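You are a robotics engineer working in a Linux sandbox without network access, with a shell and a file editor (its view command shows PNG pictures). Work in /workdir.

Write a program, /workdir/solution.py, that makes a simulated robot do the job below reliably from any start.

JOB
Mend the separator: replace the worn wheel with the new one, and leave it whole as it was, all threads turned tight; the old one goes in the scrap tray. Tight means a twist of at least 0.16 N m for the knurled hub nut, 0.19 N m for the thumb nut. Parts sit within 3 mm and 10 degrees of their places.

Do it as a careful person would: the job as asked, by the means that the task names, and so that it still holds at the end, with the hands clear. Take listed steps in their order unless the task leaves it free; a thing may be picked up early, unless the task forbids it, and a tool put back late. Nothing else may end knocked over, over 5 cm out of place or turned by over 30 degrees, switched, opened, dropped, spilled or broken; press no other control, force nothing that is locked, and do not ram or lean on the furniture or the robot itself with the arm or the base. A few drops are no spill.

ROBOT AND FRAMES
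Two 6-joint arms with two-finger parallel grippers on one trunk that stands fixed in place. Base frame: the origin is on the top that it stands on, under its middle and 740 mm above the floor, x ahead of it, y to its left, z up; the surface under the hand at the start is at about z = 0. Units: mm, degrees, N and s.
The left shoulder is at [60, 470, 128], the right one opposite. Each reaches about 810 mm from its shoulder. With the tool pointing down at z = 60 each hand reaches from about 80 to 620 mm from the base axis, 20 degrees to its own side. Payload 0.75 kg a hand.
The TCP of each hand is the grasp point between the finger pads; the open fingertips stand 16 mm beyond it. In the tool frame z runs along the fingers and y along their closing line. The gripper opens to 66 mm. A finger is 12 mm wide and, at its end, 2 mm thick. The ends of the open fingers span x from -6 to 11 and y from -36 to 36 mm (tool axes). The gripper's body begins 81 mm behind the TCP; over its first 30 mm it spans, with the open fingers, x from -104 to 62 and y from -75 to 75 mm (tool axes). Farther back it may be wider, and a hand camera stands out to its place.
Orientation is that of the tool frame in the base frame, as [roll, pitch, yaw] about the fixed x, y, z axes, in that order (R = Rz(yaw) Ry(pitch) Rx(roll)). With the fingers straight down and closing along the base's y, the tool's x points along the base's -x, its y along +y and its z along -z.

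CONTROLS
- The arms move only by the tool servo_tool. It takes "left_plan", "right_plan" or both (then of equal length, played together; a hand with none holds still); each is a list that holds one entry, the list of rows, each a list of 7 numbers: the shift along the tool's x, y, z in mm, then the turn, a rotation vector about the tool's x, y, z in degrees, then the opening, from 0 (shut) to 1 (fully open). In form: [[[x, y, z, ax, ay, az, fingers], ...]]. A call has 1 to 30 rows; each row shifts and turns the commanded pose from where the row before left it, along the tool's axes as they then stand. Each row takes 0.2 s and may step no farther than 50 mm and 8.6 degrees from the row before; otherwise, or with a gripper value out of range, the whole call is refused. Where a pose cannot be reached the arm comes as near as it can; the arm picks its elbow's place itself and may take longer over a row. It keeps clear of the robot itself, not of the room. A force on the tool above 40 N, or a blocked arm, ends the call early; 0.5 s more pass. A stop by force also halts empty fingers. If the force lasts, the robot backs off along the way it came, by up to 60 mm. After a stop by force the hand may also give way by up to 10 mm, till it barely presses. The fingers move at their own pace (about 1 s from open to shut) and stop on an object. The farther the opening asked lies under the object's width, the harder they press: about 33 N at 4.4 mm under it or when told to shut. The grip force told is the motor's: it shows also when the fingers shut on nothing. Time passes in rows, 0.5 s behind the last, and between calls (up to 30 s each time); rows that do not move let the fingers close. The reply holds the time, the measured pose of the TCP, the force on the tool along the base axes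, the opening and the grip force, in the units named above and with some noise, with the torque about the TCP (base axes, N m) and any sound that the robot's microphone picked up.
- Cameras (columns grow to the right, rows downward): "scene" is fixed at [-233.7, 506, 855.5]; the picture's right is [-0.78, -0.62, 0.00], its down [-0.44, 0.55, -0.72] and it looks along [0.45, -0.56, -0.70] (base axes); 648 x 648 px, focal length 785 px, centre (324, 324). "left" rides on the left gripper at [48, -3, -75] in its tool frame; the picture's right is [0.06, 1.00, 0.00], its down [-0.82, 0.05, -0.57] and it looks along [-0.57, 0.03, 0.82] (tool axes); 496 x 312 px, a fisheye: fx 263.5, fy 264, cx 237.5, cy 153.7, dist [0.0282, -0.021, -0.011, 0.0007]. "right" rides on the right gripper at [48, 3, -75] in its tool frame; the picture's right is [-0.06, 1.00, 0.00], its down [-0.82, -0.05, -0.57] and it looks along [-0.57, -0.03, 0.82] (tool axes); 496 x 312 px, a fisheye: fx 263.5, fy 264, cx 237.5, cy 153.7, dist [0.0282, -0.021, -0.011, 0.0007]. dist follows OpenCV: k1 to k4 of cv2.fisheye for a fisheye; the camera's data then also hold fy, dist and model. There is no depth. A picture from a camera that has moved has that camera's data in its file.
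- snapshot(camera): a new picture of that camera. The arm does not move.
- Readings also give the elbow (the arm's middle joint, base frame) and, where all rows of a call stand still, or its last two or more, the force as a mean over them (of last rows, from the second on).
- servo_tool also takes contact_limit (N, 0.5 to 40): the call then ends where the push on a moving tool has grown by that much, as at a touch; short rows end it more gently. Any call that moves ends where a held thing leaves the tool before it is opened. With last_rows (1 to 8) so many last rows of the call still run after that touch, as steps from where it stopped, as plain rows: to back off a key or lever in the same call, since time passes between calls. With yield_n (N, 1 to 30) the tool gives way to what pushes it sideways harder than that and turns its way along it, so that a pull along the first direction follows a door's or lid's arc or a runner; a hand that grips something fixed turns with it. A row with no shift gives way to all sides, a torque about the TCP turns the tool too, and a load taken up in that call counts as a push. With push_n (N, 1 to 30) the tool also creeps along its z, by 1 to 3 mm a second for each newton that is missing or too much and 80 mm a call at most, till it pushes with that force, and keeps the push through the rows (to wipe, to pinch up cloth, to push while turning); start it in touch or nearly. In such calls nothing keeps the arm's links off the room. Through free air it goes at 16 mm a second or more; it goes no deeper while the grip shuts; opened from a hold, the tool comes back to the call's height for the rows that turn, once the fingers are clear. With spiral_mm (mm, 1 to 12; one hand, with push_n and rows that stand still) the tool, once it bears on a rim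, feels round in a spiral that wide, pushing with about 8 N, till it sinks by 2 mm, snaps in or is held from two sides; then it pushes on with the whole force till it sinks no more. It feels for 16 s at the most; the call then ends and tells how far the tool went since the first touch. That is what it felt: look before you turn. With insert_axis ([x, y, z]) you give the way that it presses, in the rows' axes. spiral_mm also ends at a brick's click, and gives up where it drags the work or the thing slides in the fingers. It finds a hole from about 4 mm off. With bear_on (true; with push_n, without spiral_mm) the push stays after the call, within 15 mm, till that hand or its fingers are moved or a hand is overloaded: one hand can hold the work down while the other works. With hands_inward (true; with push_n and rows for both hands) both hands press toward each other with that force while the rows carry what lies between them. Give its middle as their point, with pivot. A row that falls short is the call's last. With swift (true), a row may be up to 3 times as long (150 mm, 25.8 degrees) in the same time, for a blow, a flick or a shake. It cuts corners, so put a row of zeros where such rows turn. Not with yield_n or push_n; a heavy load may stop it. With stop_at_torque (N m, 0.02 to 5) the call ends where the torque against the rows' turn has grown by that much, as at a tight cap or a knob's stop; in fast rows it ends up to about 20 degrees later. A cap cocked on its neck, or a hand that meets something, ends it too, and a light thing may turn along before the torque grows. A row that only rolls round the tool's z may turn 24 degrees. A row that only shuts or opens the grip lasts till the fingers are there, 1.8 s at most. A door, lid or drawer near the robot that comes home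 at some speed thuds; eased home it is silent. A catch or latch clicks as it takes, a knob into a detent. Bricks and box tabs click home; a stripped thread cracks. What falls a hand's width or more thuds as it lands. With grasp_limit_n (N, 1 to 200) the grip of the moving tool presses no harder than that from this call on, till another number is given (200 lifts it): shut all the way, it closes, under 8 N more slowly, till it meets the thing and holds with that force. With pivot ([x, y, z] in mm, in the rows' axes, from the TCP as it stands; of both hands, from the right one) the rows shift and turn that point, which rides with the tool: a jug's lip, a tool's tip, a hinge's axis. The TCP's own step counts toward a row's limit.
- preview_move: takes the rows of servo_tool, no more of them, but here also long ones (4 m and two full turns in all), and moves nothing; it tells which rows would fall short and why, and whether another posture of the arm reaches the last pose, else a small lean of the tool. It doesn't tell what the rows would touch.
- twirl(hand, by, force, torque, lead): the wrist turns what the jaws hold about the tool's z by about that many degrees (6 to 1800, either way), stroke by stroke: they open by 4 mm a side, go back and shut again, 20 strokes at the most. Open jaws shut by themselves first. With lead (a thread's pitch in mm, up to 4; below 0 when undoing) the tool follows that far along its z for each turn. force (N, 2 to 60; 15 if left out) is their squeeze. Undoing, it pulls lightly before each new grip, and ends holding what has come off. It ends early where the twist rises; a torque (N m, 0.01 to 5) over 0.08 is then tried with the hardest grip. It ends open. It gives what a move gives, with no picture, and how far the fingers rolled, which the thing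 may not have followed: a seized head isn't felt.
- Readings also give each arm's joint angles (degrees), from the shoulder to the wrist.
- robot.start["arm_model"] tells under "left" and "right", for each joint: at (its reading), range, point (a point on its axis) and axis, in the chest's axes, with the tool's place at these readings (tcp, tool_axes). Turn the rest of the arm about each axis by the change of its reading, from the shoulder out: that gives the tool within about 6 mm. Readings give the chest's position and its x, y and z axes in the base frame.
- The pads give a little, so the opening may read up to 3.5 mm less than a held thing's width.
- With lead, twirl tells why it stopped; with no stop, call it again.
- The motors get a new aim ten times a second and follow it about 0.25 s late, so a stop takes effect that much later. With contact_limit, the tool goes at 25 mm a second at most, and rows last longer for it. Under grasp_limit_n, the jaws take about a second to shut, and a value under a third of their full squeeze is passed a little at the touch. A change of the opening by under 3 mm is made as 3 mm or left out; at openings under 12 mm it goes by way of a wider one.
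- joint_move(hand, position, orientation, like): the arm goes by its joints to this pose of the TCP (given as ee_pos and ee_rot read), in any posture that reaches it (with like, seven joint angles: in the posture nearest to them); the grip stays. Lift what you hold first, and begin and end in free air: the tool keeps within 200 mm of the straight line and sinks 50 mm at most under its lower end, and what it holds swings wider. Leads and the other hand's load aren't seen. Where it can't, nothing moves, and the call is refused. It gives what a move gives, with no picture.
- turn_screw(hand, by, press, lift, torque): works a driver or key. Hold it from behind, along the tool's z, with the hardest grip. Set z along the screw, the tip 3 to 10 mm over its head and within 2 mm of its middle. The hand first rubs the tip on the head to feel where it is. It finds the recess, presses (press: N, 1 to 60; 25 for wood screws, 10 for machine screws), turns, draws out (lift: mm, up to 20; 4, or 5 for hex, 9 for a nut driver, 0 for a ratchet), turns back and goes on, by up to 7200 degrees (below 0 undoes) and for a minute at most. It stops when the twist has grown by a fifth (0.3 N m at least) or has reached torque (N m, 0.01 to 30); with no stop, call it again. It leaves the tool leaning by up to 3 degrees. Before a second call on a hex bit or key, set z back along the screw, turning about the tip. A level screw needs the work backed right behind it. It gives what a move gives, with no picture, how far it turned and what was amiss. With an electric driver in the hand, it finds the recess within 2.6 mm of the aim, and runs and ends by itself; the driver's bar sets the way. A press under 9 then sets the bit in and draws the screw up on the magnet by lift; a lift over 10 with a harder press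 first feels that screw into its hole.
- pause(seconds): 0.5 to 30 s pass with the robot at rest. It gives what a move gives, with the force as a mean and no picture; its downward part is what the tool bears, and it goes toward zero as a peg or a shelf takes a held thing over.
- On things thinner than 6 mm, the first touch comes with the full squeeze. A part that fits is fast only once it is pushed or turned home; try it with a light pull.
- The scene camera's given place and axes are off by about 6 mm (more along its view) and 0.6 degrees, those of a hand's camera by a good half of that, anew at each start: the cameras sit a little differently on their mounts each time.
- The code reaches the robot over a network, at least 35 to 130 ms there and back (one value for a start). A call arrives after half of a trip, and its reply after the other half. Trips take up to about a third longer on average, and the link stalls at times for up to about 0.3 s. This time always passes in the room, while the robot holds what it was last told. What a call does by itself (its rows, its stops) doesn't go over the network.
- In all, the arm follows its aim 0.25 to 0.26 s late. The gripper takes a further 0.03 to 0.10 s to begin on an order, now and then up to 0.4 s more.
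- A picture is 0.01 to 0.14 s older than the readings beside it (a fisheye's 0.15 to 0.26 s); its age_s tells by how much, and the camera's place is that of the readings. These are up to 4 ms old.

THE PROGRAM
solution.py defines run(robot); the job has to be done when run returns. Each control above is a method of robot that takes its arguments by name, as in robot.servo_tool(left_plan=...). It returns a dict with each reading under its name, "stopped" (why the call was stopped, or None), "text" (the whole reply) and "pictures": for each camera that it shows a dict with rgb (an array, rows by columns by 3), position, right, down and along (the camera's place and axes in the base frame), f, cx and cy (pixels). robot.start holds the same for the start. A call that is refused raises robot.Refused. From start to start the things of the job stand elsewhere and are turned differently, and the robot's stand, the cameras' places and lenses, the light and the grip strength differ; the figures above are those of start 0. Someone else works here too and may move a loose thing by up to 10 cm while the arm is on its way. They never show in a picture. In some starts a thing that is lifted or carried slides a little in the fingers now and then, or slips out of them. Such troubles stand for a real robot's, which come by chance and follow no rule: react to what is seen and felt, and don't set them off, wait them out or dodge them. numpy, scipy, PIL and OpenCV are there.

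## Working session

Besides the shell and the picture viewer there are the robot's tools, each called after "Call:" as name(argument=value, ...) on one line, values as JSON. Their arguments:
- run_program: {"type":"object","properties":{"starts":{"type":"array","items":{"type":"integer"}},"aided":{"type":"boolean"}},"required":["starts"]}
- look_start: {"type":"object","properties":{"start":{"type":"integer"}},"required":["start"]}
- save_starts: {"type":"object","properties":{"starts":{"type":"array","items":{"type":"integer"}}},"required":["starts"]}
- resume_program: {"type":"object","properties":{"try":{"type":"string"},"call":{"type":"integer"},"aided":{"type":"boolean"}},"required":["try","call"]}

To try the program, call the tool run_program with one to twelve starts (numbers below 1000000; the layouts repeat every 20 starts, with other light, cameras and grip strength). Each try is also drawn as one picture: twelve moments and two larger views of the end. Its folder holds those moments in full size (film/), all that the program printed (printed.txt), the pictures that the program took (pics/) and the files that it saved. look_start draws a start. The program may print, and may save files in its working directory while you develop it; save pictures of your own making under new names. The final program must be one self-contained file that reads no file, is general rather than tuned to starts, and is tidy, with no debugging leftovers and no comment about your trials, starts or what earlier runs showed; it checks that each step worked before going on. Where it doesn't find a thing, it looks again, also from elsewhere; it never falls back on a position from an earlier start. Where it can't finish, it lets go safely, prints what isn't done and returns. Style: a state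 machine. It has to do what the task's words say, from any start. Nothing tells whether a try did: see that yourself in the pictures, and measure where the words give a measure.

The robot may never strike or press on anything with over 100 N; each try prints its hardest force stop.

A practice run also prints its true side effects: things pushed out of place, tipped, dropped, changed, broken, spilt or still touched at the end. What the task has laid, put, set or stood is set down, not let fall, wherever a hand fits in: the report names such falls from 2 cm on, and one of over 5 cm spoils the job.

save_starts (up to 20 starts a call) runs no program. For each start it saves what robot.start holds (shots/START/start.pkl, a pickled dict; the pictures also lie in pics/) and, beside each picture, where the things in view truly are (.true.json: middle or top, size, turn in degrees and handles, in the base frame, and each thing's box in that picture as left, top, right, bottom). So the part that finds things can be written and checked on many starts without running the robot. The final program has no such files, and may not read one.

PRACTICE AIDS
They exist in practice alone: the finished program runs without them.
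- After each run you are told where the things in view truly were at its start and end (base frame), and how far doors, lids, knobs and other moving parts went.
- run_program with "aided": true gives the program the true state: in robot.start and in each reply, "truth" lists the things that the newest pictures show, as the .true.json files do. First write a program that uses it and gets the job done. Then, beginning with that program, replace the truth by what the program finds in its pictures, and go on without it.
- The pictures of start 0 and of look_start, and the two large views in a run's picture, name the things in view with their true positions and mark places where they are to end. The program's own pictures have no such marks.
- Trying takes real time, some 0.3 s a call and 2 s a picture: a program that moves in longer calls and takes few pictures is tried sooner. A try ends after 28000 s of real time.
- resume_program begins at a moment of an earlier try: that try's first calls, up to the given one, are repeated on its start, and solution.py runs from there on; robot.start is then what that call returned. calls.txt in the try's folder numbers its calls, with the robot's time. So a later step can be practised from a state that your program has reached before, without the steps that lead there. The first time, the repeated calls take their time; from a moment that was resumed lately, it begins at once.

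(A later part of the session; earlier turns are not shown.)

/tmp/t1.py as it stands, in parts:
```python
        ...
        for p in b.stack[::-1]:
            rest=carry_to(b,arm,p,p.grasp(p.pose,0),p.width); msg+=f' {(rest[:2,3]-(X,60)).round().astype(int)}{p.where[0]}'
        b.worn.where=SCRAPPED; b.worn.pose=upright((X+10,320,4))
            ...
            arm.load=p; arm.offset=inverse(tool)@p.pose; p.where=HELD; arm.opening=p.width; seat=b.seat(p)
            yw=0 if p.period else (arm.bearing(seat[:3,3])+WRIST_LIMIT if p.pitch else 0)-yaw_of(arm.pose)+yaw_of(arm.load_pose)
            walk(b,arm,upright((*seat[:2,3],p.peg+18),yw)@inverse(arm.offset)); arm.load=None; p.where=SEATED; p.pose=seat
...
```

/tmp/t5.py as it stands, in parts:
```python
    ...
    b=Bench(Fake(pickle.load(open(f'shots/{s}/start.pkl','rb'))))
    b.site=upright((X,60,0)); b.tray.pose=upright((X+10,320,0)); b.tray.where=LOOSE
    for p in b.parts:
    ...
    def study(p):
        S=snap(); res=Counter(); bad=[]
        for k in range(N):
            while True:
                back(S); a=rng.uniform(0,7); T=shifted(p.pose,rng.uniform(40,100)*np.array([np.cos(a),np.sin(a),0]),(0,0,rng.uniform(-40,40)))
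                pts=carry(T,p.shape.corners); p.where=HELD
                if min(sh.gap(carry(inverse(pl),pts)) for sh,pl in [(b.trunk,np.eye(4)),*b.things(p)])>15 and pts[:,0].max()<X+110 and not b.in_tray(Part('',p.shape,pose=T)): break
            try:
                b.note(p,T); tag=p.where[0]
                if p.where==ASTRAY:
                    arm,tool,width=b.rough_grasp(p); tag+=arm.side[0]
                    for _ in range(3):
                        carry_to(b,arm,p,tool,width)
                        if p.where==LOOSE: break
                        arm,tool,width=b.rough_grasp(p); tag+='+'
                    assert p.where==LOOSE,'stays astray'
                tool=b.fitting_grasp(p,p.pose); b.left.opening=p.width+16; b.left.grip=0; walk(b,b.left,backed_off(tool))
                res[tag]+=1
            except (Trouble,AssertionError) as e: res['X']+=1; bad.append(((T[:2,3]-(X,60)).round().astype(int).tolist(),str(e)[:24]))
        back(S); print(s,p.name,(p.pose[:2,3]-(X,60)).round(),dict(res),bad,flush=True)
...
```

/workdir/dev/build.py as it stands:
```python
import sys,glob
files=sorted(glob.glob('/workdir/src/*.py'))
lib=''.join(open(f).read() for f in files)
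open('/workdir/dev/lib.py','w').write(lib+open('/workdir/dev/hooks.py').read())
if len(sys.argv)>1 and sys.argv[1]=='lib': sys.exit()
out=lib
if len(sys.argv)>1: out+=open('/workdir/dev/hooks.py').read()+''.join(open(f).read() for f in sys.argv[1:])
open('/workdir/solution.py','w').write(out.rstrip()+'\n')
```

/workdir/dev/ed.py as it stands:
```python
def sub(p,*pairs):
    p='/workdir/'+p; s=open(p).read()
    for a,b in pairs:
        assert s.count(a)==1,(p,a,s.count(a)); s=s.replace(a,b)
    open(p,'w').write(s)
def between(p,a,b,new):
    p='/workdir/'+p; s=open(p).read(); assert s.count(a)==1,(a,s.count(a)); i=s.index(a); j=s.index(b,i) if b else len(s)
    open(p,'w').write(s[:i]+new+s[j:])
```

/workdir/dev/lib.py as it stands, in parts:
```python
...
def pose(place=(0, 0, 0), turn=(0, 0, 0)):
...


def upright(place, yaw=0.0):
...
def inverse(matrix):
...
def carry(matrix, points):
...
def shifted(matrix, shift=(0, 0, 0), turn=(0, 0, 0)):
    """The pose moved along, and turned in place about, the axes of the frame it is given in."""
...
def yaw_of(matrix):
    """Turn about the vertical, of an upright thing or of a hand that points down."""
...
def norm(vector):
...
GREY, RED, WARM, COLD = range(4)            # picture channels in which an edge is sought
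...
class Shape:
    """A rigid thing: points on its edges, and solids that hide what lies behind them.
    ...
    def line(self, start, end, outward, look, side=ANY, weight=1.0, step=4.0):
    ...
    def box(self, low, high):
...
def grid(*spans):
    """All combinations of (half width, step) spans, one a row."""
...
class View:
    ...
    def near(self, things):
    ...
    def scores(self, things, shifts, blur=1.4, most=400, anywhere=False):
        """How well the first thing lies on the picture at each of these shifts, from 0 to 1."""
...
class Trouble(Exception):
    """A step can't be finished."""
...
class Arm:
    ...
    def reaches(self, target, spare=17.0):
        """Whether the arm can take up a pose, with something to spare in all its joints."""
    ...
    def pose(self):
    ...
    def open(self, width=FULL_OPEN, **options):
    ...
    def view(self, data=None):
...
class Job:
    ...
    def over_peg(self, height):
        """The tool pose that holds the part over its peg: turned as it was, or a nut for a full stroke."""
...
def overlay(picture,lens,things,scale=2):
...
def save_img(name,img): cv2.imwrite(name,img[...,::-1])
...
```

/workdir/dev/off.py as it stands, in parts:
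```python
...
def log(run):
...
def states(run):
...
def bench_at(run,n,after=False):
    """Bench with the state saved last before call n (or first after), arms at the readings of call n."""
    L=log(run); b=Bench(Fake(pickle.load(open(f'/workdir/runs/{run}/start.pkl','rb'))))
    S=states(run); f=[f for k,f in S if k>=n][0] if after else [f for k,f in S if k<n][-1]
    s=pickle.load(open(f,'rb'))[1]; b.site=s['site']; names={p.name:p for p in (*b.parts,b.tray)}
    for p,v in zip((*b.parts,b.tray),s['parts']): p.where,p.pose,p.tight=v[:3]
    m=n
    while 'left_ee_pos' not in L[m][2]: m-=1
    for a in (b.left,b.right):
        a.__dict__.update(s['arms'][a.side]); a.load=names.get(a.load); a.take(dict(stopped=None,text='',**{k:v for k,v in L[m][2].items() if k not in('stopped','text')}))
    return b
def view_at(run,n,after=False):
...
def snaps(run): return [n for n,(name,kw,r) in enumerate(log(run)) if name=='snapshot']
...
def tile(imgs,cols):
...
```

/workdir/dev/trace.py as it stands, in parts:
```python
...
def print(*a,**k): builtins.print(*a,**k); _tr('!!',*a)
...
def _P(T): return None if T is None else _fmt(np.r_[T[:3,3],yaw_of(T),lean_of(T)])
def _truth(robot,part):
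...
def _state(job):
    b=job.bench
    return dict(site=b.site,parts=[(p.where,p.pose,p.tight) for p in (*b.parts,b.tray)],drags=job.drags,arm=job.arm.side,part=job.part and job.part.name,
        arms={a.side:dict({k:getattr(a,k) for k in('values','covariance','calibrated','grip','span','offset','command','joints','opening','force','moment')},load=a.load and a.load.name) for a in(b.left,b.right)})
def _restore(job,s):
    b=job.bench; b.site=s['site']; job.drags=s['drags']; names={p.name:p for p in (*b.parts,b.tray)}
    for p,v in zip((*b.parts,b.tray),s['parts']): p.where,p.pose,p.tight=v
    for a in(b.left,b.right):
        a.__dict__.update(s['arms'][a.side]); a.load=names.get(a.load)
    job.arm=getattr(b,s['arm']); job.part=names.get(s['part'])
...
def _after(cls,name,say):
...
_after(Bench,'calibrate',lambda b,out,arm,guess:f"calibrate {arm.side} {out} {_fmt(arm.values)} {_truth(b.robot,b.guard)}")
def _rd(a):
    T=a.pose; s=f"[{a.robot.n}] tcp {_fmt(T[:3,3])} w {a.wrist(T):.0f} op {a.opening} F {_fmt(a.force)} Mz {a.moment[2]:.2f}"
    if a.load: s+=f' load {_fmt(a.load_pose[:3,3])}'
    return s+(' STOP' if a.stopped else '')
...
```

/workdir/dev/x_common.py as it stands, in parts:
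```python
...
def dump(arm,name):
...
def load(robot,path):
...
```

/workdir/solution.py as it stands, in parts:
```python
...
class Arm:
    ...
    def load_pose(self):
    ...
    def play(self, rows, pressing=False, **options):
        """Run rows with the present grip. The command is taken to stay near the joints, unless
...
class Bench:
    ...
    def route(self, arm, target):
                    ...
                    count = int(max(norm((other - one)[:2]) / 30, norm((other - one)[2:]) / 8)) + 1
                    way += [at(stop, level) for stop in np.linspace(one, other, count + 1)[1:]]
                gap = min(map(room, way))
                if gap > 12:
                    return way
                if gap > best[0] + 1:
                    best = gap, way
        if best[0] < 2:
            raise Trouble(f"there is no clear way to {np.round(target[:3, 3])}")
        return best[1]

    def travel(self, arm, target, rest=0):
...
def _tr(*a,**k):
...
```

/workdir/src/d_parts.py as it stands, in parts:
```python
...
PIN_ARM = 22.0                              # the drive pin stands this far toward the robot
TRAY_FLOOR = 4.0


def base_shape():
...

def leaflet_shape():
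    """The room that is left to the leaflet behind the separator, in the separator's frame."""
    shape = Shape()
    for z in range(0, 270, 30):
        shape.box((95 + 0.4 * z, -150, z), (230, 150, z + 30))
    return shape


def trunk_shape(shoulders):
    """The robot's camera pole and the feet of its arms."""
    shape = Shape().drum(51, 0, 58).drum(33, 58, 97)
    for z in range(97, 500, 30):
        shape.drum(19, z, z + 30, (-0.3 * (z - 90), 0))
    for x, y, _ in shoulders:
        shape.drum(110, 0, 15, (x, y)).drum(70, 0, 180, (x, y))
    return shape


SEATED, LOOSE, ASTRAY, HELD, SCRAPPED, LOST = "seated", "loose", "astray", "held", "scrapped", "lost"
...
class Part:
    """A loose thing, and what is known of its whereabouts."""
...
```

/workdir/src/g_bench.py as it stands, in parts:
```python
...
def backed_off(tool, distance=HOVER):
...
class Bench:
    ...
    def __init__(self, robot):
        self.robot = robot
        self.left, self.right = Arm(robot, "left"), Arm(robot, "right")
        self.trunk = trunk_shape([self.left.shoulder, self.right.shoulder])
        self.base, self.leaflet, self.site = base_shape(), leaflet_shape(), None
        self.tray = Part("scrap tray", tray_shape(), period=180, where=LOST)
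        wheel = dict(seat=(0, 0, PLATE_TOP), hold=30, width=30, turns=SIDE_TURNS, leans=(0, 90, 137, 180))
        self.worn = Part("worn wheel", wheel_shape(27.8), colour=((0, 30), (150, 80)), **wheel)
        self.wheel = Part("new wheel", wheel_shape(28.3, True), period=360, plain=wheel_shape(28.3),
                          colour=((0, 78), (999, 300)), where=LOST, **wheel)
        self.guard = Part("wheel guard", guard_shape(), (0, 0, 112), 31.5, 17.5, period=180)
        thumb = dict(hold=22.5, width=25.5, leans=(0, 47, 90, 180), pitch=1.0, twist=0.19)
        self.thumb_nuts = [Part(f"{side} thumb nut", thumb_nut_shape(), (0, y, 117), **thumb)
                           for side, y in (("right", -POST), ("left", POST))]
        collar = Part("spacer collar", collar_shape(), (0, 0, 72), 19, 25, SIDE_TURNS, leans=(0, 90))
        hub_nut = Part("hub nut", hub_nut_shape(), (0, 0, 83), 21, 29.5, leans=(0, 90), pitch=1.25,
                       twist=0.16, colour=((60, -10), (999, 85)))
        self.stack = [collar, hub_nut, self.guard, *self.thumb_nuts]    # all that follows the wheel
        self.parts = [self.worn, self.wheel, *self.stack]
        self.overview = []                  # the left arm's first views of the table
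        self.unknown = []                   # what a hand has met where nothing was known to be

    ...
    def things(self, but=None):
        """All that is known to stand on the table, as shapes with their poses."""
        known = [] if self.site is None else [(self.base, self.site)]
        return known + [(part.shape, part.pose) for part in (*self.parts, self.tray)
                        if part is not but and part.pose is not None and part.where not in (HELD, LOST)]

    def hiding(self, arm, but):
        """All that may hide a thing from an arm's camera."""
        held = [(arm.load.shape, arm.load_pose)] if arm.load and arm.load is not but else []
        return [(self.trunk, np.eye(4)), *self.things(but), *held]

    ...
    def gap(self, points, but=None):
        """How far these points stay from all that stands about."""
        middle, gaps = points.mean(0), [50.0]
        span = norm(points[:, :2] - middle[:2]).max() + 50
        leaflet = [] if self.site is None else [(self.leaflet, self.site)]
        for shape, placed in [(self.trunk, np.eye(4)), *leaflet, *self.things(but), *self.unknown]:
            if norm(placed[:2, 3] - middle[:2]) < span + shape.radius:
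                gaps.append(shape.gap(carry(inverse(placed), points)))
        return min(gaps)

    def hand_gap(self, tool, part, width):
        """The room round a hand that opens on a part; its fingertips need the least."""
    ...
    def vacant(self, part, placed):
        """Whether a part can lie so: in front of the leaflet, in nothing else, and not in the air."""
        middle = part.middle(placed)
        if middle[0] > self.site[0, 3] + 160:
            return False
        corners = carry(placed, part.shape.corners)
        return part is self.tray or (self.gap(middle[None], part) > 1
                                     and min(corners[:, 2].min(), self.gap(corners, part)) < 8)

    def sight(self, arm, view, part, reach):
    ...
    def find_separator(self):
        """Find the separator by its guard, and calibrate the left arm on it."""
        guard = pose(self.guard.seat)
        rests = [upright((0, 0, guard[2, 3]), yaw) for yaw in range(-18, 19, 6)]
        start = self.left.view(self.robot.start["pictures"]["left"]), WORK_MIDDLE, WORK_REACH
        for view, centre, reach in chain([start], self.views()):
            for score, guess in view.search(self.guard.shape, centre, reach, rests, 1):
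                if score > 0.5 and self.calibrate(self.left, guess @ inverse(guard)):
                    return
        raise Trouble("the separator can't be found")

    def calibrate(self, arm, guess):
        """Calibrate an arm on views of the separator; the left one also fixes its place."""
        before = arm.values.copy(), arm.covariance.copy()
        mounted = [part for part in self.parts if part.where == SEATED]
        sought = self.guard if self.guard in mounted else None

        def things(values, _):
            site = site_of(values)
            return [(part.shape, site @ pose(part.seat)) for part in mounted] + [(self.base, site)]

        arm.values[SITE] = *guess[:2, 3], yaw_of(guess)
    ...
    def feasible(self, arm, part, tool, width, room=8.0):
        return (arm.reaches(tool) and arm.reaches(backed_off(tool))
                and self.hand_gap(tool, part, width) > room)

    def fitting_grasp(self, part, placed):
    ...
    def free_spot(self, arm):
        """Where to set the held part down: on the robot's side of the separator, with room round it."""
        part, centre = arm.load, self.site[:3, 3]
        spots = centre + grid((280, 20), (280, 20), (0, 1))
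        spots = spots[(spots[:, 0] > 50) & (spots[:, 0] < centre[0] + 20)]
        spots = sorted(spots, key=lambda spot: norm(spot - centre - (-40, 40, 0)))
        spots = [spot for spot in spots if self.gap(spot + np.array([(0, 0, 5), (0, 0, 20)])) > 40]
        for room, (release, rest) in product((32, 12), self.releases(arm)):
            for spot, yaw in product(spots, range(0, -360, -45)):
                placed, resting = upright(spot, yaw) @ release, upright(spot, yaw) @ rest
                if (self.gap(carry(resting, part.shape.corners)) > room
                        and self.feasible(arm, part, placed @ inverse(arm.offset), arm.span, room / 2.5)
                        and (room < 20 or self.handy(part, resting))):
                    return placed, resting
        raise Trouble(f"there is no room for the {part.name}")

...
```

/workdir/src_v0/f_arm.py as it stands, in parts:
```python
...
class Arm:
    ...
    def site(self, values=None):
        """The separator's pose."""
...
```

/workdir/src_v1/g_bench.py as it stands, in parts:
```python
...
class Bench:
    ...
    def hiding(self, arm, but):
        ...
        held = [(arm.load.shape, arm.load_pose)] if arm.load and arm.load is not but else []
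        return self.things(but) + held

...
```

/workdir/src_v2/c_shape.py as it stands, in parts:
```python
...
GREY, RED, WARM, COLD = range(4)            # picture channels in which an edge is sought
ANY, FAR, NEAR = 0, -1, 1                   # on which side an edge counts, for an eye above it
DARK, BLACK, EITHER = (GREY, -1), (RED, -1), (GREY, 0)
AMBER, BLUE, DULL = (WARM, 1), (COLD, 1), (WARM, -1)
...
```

View /tmp/a.png

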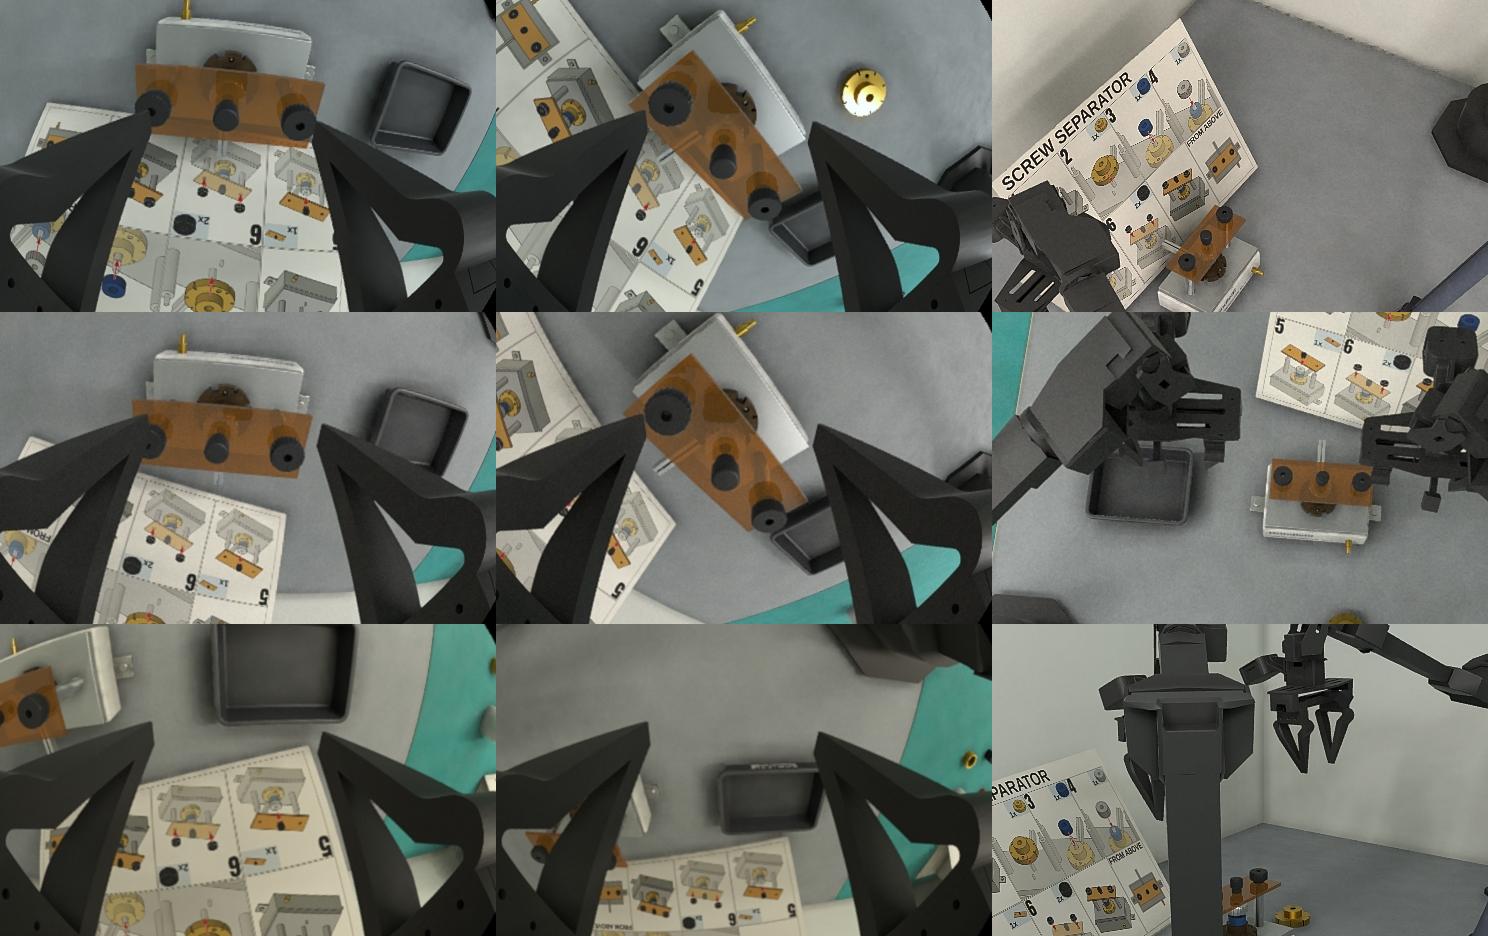

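```bash
cd /workdir; cat > /tmp/t7.py <<'E'
from off import *
import json,os,time
BRIGHT=(GREY,1)
def leaflet():
    shape = Shape().box((0, -210, -100), (297, 210, 0))
    shape.line((0,-210,0),(0,210,0),(-1,0,0),BRIGHT, step=8)
    for s in (1,-1): shape.line((0,210*s,0),(160,210*s,0),(0,s,0),BRIGHT, step=8)
    return shape
sh=leaflet()
def truth(s):
    for f in glob.glob(f'shots/{s}/pics/*.true.json'):
        d=json.load(open(f)); d=d if isinstance(d,list) else d.get('things',d)
        for t in d:
            if t['name']=='leaflet': return t
ims=[]
for d in sorted(glob.glob('/workdir/runs/01[34]_start*')):
    run=os.path.basename(d); s=int(run[9:]); L=log(run); n1=states(run)[1][0]
    sn=[n for n in snaps(run) if 'left' in L[n][2]['pictures'] and n<=n1][-5:]
    V=[view_at(run,n,True) for n in sn]; b=V[0][0]; V=[v[2] for v in V]
    t0=time.process_time()
    shifts=grid((120,5),(200,8),(0,1)); res=[]
    for yaw in np.arange(-20,21,2.):
        P=b.site@upright((170,0,0),yaw)@pose(turn=(0,-63,0))
        sc=np.mean([v.scores([(sh,P)],shifts,2,100,True) for v in V],0)
        res.append((sc.max(),shifted(P,shifts[sc.argmax()]),yaw,sc))
    best=max(res,key=lambda r:r[0]); P=best[1]
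    far=max(r[3][norm((b.site@upright((170,0,0),r[2]))[:3,3]+shifts-P[:3,3])>50].max() for r in res)
    farx=max(r[3][abs((b.site@upright((170,0,0),r[2]))[0,3]+shifts[:,0]-P[0,3])>25].max() for r in res)
    X=230 if s in(5,15,16) else 280 if s in (0,13) else 330
    t=truth(s); rel=carry(inverse(b.site),P[:3,3])
    if t: T=upright((t['centre'][0]-X,t['centre'][1]-60,0),t['yaw']+90); e=carry(inverse(T),rel).round(); ey=best[2]-t['yaw']-90
    else: e=ey=None
    print(run,f'{best[0]:.2f} far {far:.2f} farx {farx:.2f}',rel.round(),best[2],e,ey,f'{time.process_time()-t0:.1f}s')
    if s in(7,19,13,6): ims+= [overlay(v.picture,v.lens,v.near([(sh,P)]),1) for v in (V[0],V[2],V[3])]
save_img('/tmp/a.png',tile(ims,3))
E
dev/py /tmp/t7.py
```

```text
013_start0 0.41 far 0.34 farx 0.21 [119. -39.   0.] 2.0 [-94.   2.   0.] -1.0 14.3s
013_start13 0.46 far 0.31 farx 0.20 [ 169. -128.    0.] -2.0 None None 13.6s
013_start5 0.61 far 0.44 farx 0.33 [160.  24.   0.] 10.0 [-94.  -1.   0.] 1.0 12.4s
013_start9 0.58 far 0.38 farx 0.25 [161. 112.   0.] -6.0 [-91.  -3.   0.] 0.0 11.1s
014_start10 0.58 far 0.37 farx 0.33 [150. -80.   0.] -10.0 [-92.  -2.   0.] 1.0 13.7s
014_start12 0.65 far 0.41 farx 0.26 [171.  72.   0.] -4.0 [-95.  -3.   0.] 1.0 12.6s
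014_start14 0.50 far 0.37 farx 0.33 [150. -64.   0.] 12.0 [-93.   2.   0.] -1.0 12.2s
014_start16 0.58 far 0.40 farx 0.30 [175.  72.   0.] 8.0 [-90.  -5.   0.] 0.0 11.8s
014_start17 0.59 far 0.37 farx 0.29 [155.  64.   0.] 6.0 [-93.   0.   0.] -1.0 13.3s
014_start19 0.52 far 0.37 farx 0.32 [161.  88.   0.] 12.0 [-88.  -6.   0.] 0.0 12.9s
014_start2 0.53 far 0.32 farx 0.29 [126. -96.   0.] -14.0 [-93.   6.   0.] -1.0 13.6s
014_start3 0.59 far 0.38 farx 0.26 [199. 104.   0.] 2.0 [-91.   1.   0.] 0.0 12.7s
014_start4 0.50 far 0.34 farx 0.29 [136.  96.   0.] -10.0 [-95.   2.   0.] 1.0 13.3s
014_start6 0.47 far 0.39 farx 0.33 [154. -56.   0.] 12.0 None None 12.7s
014_start7 0.30 far 0.24 farx 0.20 [ 80. -47.   0.] -4.0 [-93.  -4.   0.] 0.0 12.8s
014_start8 0.49 far 0.41 farx 0.40 [150.  24.   0.] -12.0 [-93.  -3.   0.] 1.0 13.3s
```

View /tmp/a.png

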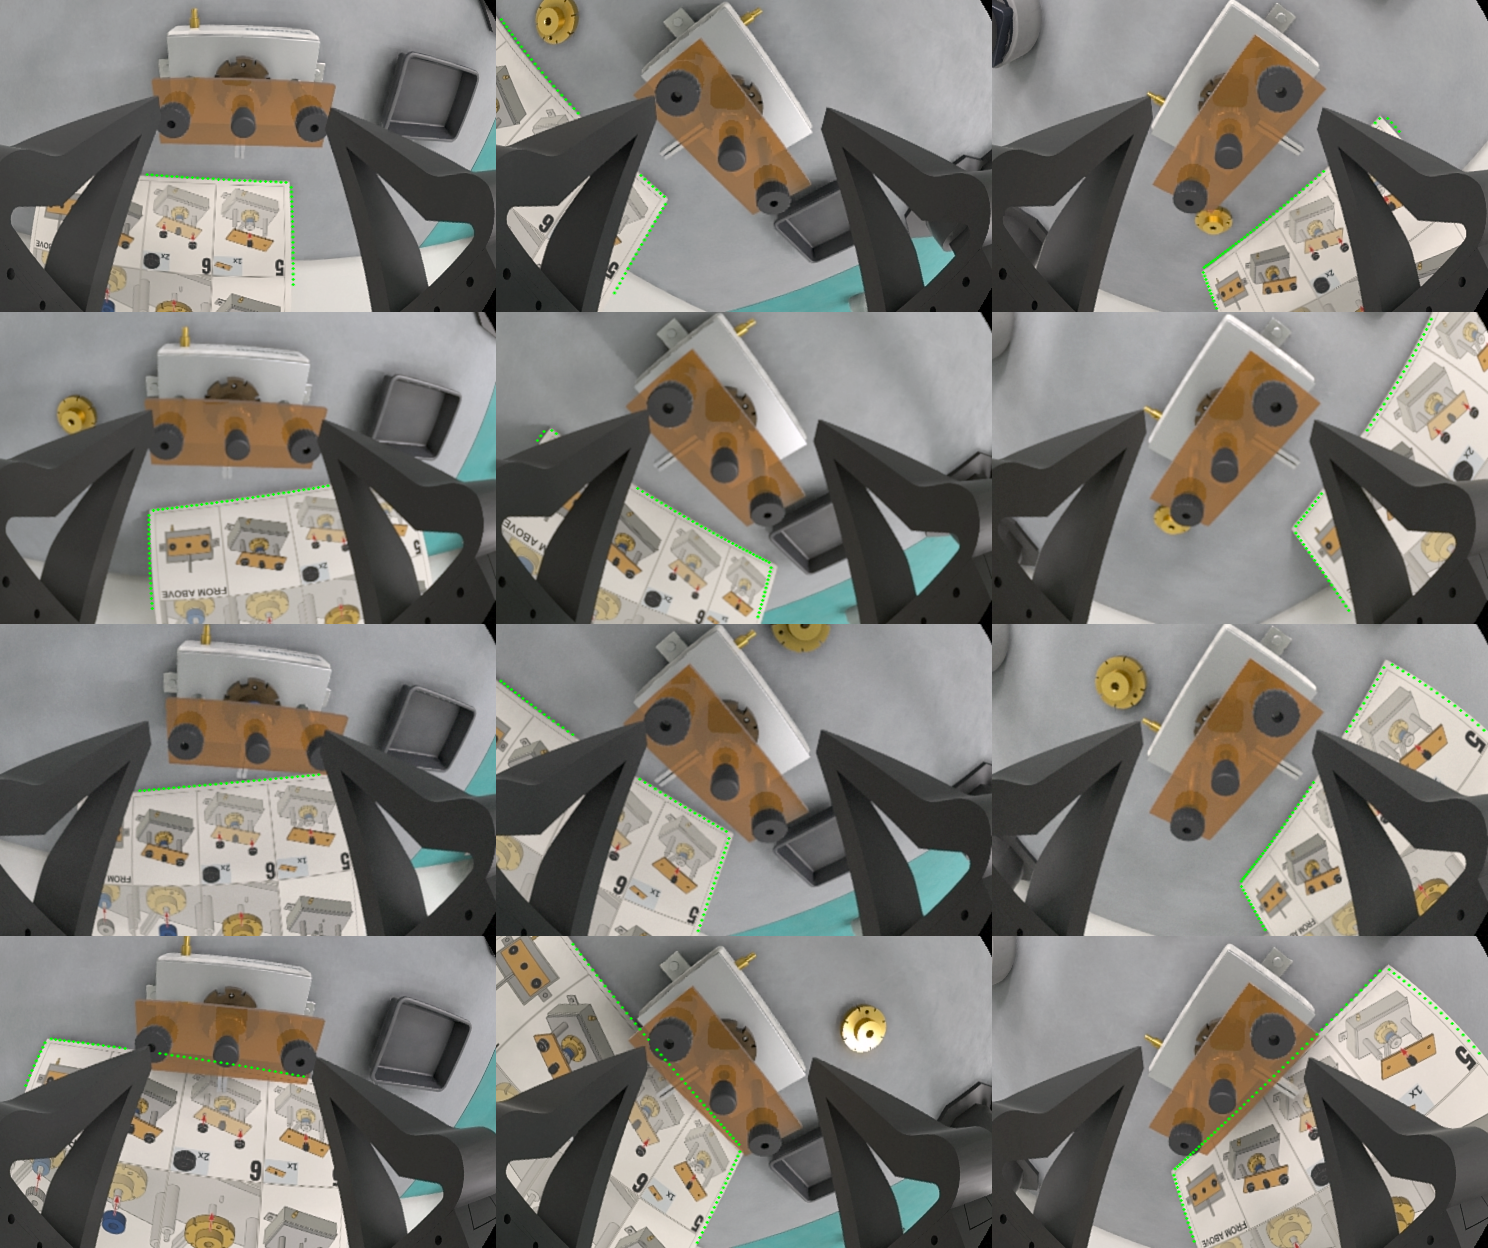

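```bash
cd /workdir; cat > /tmp/e.py <<'E'
from ed import *
between('src/d_parts.py','def leaflet_shape():','def trunk_shape','''def leaflet_shape():
    """The card behind the separator, laid flat, from the middle of its foot; it leans on a stand."""
    shape = Shape().box((0, -210, -100), (297, 210, 0))
    for s in (1, -1):
        shape.line((0, 210 * s, 0), (160, 210 * s, 0), (0, s, 0), BRIGHT, step=10)
    return shape.line((0, -210, 0), (0, 210, 0), (-1, 0, 0), BRIGHT, step=10)


''')
sub('src/d_parts.py',('TRAY_FLOOR = 4.0\n','TRAY_FLOOR = 4.0\nLEAFLET_SLOPE = 64.0\n'))
sub('src/c_shape.py',('DARK, BLACK, EITHER = (GREY, -1), (RED, -1), (GREY, 0)','BRIGHT, DARK, BLACK, EITHER = (GREY, 1), (GREY, -1), (RED, -1), (GREY, 0)'))
sub('src/g_bench.py',
('''        self.trunk = trunk_shape([self.left.shoulder, self.right.shoulder])
        self.base, self.leaflet, self.site = base_shape(), leaflet_shape(), None
''','''        self.base, self.site = base_shape(), None       # the separator's body, and its pose
        self.fixed = [(trunk_shape([self.left.shoulder, self.right.shoulder]), np.eye(4))]
'''),
('''        known = [] if self.site is None else [(self.base, self.site)]
        return known + [(part.shape, part.pose) for part in (*self.parts, self.tray)
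                        if part is not but and part.pose is not None and part.where not in (HELD, LOST)]
''','''        return self.fixed + [(part.shape, part.pose) for part in (*self.parts, self.tray)
                             if part is not but and part.pose is not None and part.where not in (HELD, LOST)]
'''),
('''        return [(self.trunk, np.eye(4)), *self.things(but), *held]''','''        return self.things(but) + held'''),
('''        leaflet = [] if self.site is None else [(self.leaflet, self.site)]
        for shape, placed in [(self.trunk, np.eye(4)), *leaflet, *self.things(but), *self.unknown]:''','''        for shape, placed in self.things(but) + self.unknown:'''),
('''        """Whether a part can lie so: in front of the leaflet, in nothing else, and not in the air."""
        middle = part.middle(placed)
        if middle[0] > self.site[0, 3] + 160:
            return False
        corners = carry(placed, part.shape.corners)
        return part is self.tray or (self.gap(middle[None], part) > 1
                                     and min(corners[:, 2].min(), self.gap(corners, part)) < 8)
''','''        """Whether a part can lie so: in nothing else, and not in the air."""
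        corners = carry(placed, part.shape.corners)
        return part is self.tray or (self.gap(part.middle(placed)[None], part) > 1
                                     and min(corners[:, 2].min(), self.gap(corners, part)) < 8)
'''),
('''                if score > 0.5 and self.calibrate(self.left, guess @ inverse(guard)):
                    return
        raise Trouble("the separator can't be found")
''','''                if score > 0.5 and self.calibrate(self.left, guess @ inverse(guard)):
                    self.fixed += [(self.base, self.site), self.find_leaflet()]
                    return
        raise Trouble("the separator can't be found")

    def find_leaflet(self):
        """The leaflet's shape, and the pose behind the separator in which the first views show it."""
        shape, shifts, found = leaflet_shape(), grid((120, 6), (200, 10), (0, 1)), []
        for yaw in np.arange(-20, 21, 2.5):
            placed = self.site @ upright((170, 0, 0), yaw) @ pose(turn=(0, -LEAFLET_SLOPE, 0))
            scores = sum(view.scores([(shape, placed)], shifts, 2.5, anywhere=True) for view in self.overview)
            found.append((scores.max(), shifted(placed, shifts[scores.argmax()])))
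        return shape, max(found, key=lambda entry: entry[0])[1]
'''),
('norm(spot - centre - (-40, 40, 0))','norm(spot - centre - (-80, 40, 0))'))
sub('dev/trace.py',("return dict(site=b.site,","return dict(site=b.site,fixed=[f[1] for f in b.fixed],"),
("b=job.bench; b.site=s['site'];","b=job.bench; b.site=s['site']; b.fixed+=[(b.base,b.site)]+[(leaflet_shape(),f) for f in s.get('fixed',[])[2:]];"),
("def _rd(a):","_after(Bench,'find_leaflet',lambda b,out:f\"leaflet {_P(out[1])} {_truth(b.robot,Part('leaflet',None))}\")\ndef _rd(a):"))
sub('dev/off.py',("b.site=s['site']; names","b.site=s['site']; b.fixed+=[] if b.site is None else [(b.base,b.site)]+[(leaflet_shape(),f) for f in s.get('fixed',[])[2:]]; names"))
E
dev/py /tmp/e.py; python3 dev/build.py lib; grep -n "trunk\|leaflet" src/g_bench.py src/h_job.py
cat > /tmp/t7.py <<'E'
from off import *
import json,os,time
def truth(s):
    for f in glob.glob(f'shots/{s}/pics/*.true.json'):
        d=json.load(open(f)); d=d if isinstance(d,list) else d.get('things',d)
        for t in d:
            if t['name']=='leaflet': return t
out={}
for d in sorted(glob.glob('/workdir/runs/01[234]_start*')):
    run=os.path.basename(d); s=int(run[9:]); L=log(run); n1=states(run)[1][0]
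    sn=[n for n in snaps(run) if 'left' in L[n][2]['pictures'] and n<=n1][-5:]
    V=[view_at(run,sn[k],True) for k in (2,3,0)]; b=V[0][0]; b.overview=[v[2] for v in V]
    t0=time.process_time(); P=b.find_leaflet()[1]
    X=230 if s in(5,15,16) else 280 if s in (0,13) else 330
    t=truth(s); rel=carry(inverse(b.site),P[:3,3]); out[s]=inverse(b.site)@P
    if t: T=upright((t['centre'][0]-X,t['centre'][1]-60,0),t['yaw']+90); e=carry(inverse(T),rel).round()[:2]; ey=round(yaw_of(out[s])-t['yaw']-90)
    else: e=ey=None
    print(run,rel.round()[:2],e,ey,f'{time.process_time()-t0:.1f}s',end=' | ')
pickle.dump(out,open('/tmp/leaf.pkl','wb'))
E
dev/py /tmp/t7.py
```

```text
src/g_bench.py:35:        self.fixed = [(trunk_shape([self.left.shoulder, self.right.shoulder]), np.eye(4))]
src/g_bench.py:312:                    self.fixed += [(self.base, self.site), self.find_leaflet()]
src/g_bench.py:316:    def find_leaflet(self):
src/g_bench.py:317:        """The leaflet's shape, and the pose behind the separator in which the first views show it."""
src/g_bench.py:318:        shape, shifts, found = leaflet_shape(), grid((120, 6), (200, 10), (0, 1)), []
012_start0 [122. -39.] [-92.   1.] 0 3.4s | 012_start1 [ 98. -80.] [-93.   3.] 0 3.2s | 012_start11 [158. -10.] [-93.  -5.] 0 2.6s | 012_start13 [ 169. -130.] None None 3.4s | 012_start15 [188.  -1.] [-89.  -5.] 0 3.1s | 012_start16 [176.  70.] [-89.  -7.] 0 3.1s | 012_start18 [ 141. -100.] None None 3.3s | 012_start2 [ 123. -101.] [-95.   1.] 0 3.2s | 012_start3 [199. 100.] [-91.  -4.] 0 2.5s | 012_start5 [164.  20.] [-90.  -6.] 1 3.0s | 012_start6 [157. -50.] None None 3.1s | 012_start9 [160. 110.] [-92.  -5.] 1 3.1s | 013_start0 [121. -39.] [-92.   1.] 0 2.9s | 013_start13 [ 169. -130.] None None 3.5s | 013_start5 [164.  20.] [-90.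  -6.] 1 2.9s | 013_start9 [159. 110.] [-93.  -6.] 1 3.0s | 014_start10 [152. -80.] [-90.  -1.] 1 2.9s | 014_start12 [172.  80.] [-95.   5.] 0 3.0s | 014_start14 [152. -70.] [-92.  -4.] 2 2.9s | 014_start16 [176.  70.] [-89.  -7.] 2 3.0s | 014_start17 [152.  60.] [-96.  -3.] 0 2.7s | 014_start19 [159.  90.] [-89.  -3.] 0 3.0s | 014_start2 [ 123. -101.] [-95.   1.] 0 3.1s | 014_start3 [199. 100.] [-91.  -3.] 0 2.8s | 014_start4 [135.  90.] [-94.  -4.] 1 2.6s | 014_start6 [157. -50.] None None 2.7s | 014_start7 [ 80. -39.] [-94.   4.] -1 2.6s | 014_start8 [152.  30.] [-92.   3.] 0 2.5s | 
```

```bash
cd /workdir; sed -i "s|b.site=upright((X,60,0)); b.tray.pose|b.site=upright((X,60,0)); b.fixed+=[(b.base,b.site),(leaflet_shape(),b.site@pickle.load(open('/tmp/leaf.pkl','rb'))[s])]; b.tray.pose|" /tmp/t1.py /tmp/t5.py
sed -i "s|\[(b.trunk,np.eye(4)),\*b.things(p)\]|b.things(p)|; s| and pts\[:,0\].max()<X+110||" /tmp/t5.py
sed -i "s|yw=0 if p.period else (arm.bearing(seat\[:3,3\])+WRIST_LIMIT if p.pitch else 0)-|yw=0 if not p.pitch else arm.bearing(seat[:3,3])+WRIST_LIMIT-|; s|p.grasp(p.pose,0),p.width|p.grasp(p.pose,p.turns[0]),p.width|" /tmp/t1.py
cp /tmp/t1.py dev/plan_test.py; cp /tmp/t5.py dev/moved_test.py; cp /tmp/leaf.pkl dev/
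(dev/py /tmp/t5.py 1 12 7 15 13 1 19 > /tmp/t5a.txt 2>&1 &) ; timeout 570 dev/py /tmp/t1.py
```

```text
0 loose [-120   40]l [-100  100]l [-200   80]l [-120  -20]l [-60 140]l ok 18s
1 loose [-120   40]l [-120  -20]l [-140  120]l [-180   40]l [-120  -80]l ok 16s
2 loose [-120   40]l [-120  100]l [-200   80]l [-60 140]l [-120  160]l ok 19s
3 loose [-120   60]l [-100  120]l [-220   80]l [-120  -60]l [-40 140]l ok 21s
4 astray r t0->[-120    0]l [-120   80]l [-180   40]l [-160  160]l [-60 140]l [-120  -80]l ok 23s
5 astray r t0->[-120 -100]l [-120   60]l [-100  120]l [-160  180]l [-120    0]l [-40 140]l ok 27s
6 astray l t0->[-120   40]l [-100  120]l [-120  -40]l [-220   40]l [-160  140]l [-40 140]l ok 20s
7 loose [-120    0]l [-80 140]l [-220   40]l [-120  -60]l [  0 140]l ok 19s
8 astray r t0->[-120   20]l [-120  100]l [-180   60]l [-180  -60]l [-60 140]l [-120  160]l ok 21s
9 astray r t0->[-120   20]l [-120  100]l [-180   60]l [-180  -60]l [-60 140]l [-120  160]l ok 21s
10 astray r t0->[-120   20]l [-120  100]l [-180   60]l [-180  -60]l [-60 140]l [-120  160]l ok 22s
11 astray r t0->[-120   20]l [-120  100]l [-180   60]l [-180  -60]l [-60 140]l [-120  160]l ok 24s
12 astray r t0->[-120    0]l [-120   80]l [-180   40]l [-160  160]l [-60 140]l [-120  -80]l ok 21s
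13 astray r t0->[-120   20]l [-100  100]l [-160   80]l [-160  180]l [-120  -60]l [-40 140]l ok 25s
14 astray r t0->[-120   20]l [-120  100]l [-180   60]l [-180  -60]l [-60 140]l [-120  160]l ok 25s
15 astray l t20->[-120   80]l [-80 140]l [-160  140]l [ -80 -140]l [-120    0]l [  0 140]l ok 30s
16 astray l t0->[-120   40]l [-100  120]l [-160  100]l [-160  200]l [-100 -100]l [-40 140]l ok 20s
17 astray r t0->[-120    0]l [-120   80]l [-180   40]l [-160  160]l [-60 140]l [-120  -80]l ok 22s
18 loose [-120   80]l [-80 140]l [-200  120]l [-120  -60]l [  0 140]l ok 21s
19 astray r t0->[-120   20]l [-120  100]l [-180   60]l [-180  -60]l [-60 140]l [-120  160]l ok 23s
```

```bash
cd /workdir; cat > dev/drops.py <<'E'

# ---- dev: induced drops
DEV_TROUBLES=16
_start=int(os.getcwd().split('start')[-1]); _rng=np.random.default_rng(_start)
_all=[('put_on',n) for n in('new wheel','spacer collar','hub nut','wheel guard','right thumb nut','left thumb nut')]+[('scrap','worn wheel')]
_plan={_all[k] for k in ((_start*3+np.array([0,2,4]))%7)}
def BEFORE(job,name):
    key=(name,job.part and job.part.name)
    if key not in _plan or not job.arm.load: return None
    _plan.discard(key); arm=job.arm; u=_rng.random()
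    d=_rng.uniform(0,2.5) if u<.35 else _rng.uniform(4,25) if u<.7 else _rng.uniform(35,100)
    a=np.radians(_rng.uniform(100,260)); off=d*np.array([np.cos(a),np.sin(a),0])
    T=job.over_peg(_rng.uniform(8,20)+(0 if d<4 or job.part.peg>100 else 30*(d>15))) if name=='put_on' else shifted(arm.pose,(0,0,30*(d>15)))
    job.bench.travel(arm,shifted(T,off))
    builtins.print(f'DROP {key[1]} at d {d:.0f} z {arm.load_pose[2,3]:.0f}'); _tr('!! DROP',key,off,arm.load_pose[:3,3])
    for g in ((arm.opening+8)/66,0): job.robot.servo_tool(**{arm.side+'_plan':[[[0,0,0,0,0,0,float(g)]]]})
    arm.play([np.zeros(6)])
E
python3 dev/build.py dev/drops.py dev/trace.py; python3 -c "import ast;ast.parse(open('solution.py').read())"; sleep 500; cat /tmp/t5a.txt | sed "s/no hand gets at the [a-z ]*/NH/g; s/there is no clear way to/NW/g" | cut -c1-300
```

```text
7 new wheel [-131.   87.] {'l': 11, 'al': 1} []
7 spacer collar [  0. 140.] {'al': 8, 'l': 4} []
7 hub nut [-120.  -60.] {'l': 11, 'ar': 1} []
7 wheel guard [-220.   40.] {'l': 12} []
7 right thumb nut [-80. 140.] {'al': 6, 'l': 5, 'X': 1} [([-99, 54], 'NW')]
7 left thumb nut [-120.    0.] {'l': 11, 'al': 1} []
15 new wheel [ 13. 133.] {'l': 4, 'al': 8} []
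15 new wheel [-120.   80.] {'l': 9, 'al': 3} []
15 spacer collar [  0. 140.] {'l': 9, 'al': 3} []
15 hub nut [-120.    0.] {'al': 9, 'l': 3} []
15 wheel guard [ -80. -140.] {'l': 2, 'ar': 10} []
15 right thumb nut [-160.  140.] {'l': 11, 'al': 1} []
15 left thumb nut [-80. 140.] {'al': 3, 'l': 9} []
13 new wheel [  97. -189.] {'ar': 12} []
13 new wheel [-120.   20.] {'al': 4, 'l': 8} []
13 spacer collar [-40. 140.] {'al': 3, 'l': 9} []
13 hub nut [-120.  -60.] {'l': 9, 'al': 3} []
13 wheel guard [-160.  180.] {'l': 6, 'al': 6} []
13 right thumb nut [-160.   80.] {'l': 9, 'al': 3} []
13 left thumb nut [-100.  100.] {'l': 9, 'al': 3} []
1 new wheel [-225.  -58.] {'l': 10, 'al': 2} []
1 spacer collar [-120.  -80.] {'l': 5, 'ar': 5, 'al': 2} []
1 hub nut [-180.   40.] {'l': 11, 'al': 1} []
1 wheel guard [-140.  120.] {'l': 12} []
1 right thumb nut [-120.  -20.] {'l': 7, 'al': 5} []
1 left thumb nut [-120.   40.] {'al': 5, 'l': 7} []
19 new wheel [  36. -195.] {'ar': 12} []
19 new wheel [-120.   20.] {'al': 1, 'l': 11} []
19 spacer collar [-120.  160.] {'l': 11, 'al': 1} []
19 hub nut [-60. 140.] {'l': 10, 'al': 2} []
19 wheel guard [-180.  -60.] {'l': 12} []
19 right thumb nut [-180.   60.] {'l': 12} []
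19 left thumb nut [-120.  100.] {'l': 9, 'al': 3} []
```

```bash
cd /workdir; cat > /tmp/e.py <<'E'
from ed import *
sub('src/g_bench.py',('''        return (arm.reaches(tool) and arm.reaches(backed_off(tool))
                and self.hand_gap(tool, part, width) > room)
''','''        """Whether a hand reaches a grasp, and has room there and on the way in."""
        return all(arm.reaches(one) and self.hand_gap(one, part, width) > room
                   for one in (tool, backed_off(tool)))
'''))
E
dev/py /tmp/e.py; python3 dev/build.py dev/drops.py dev/trace.py; dev/py /tmp/t1.py 7 15 13
```

```text
7 loose [-120    0]l [-80 140]l [-220   40]l [-120  -60]l [  0 140]l ok 15s
13 astray r t0->[-120   20]l [-100  100]l [-160   80]l [-160  180]l [-120  -60]l [-40 140]l ok 17s
15 astray l t20->[-120   80]l [-80 140]l [-160  140]l [ -80 -140]l [-120    0]l [  0 140]l ok 22s
```

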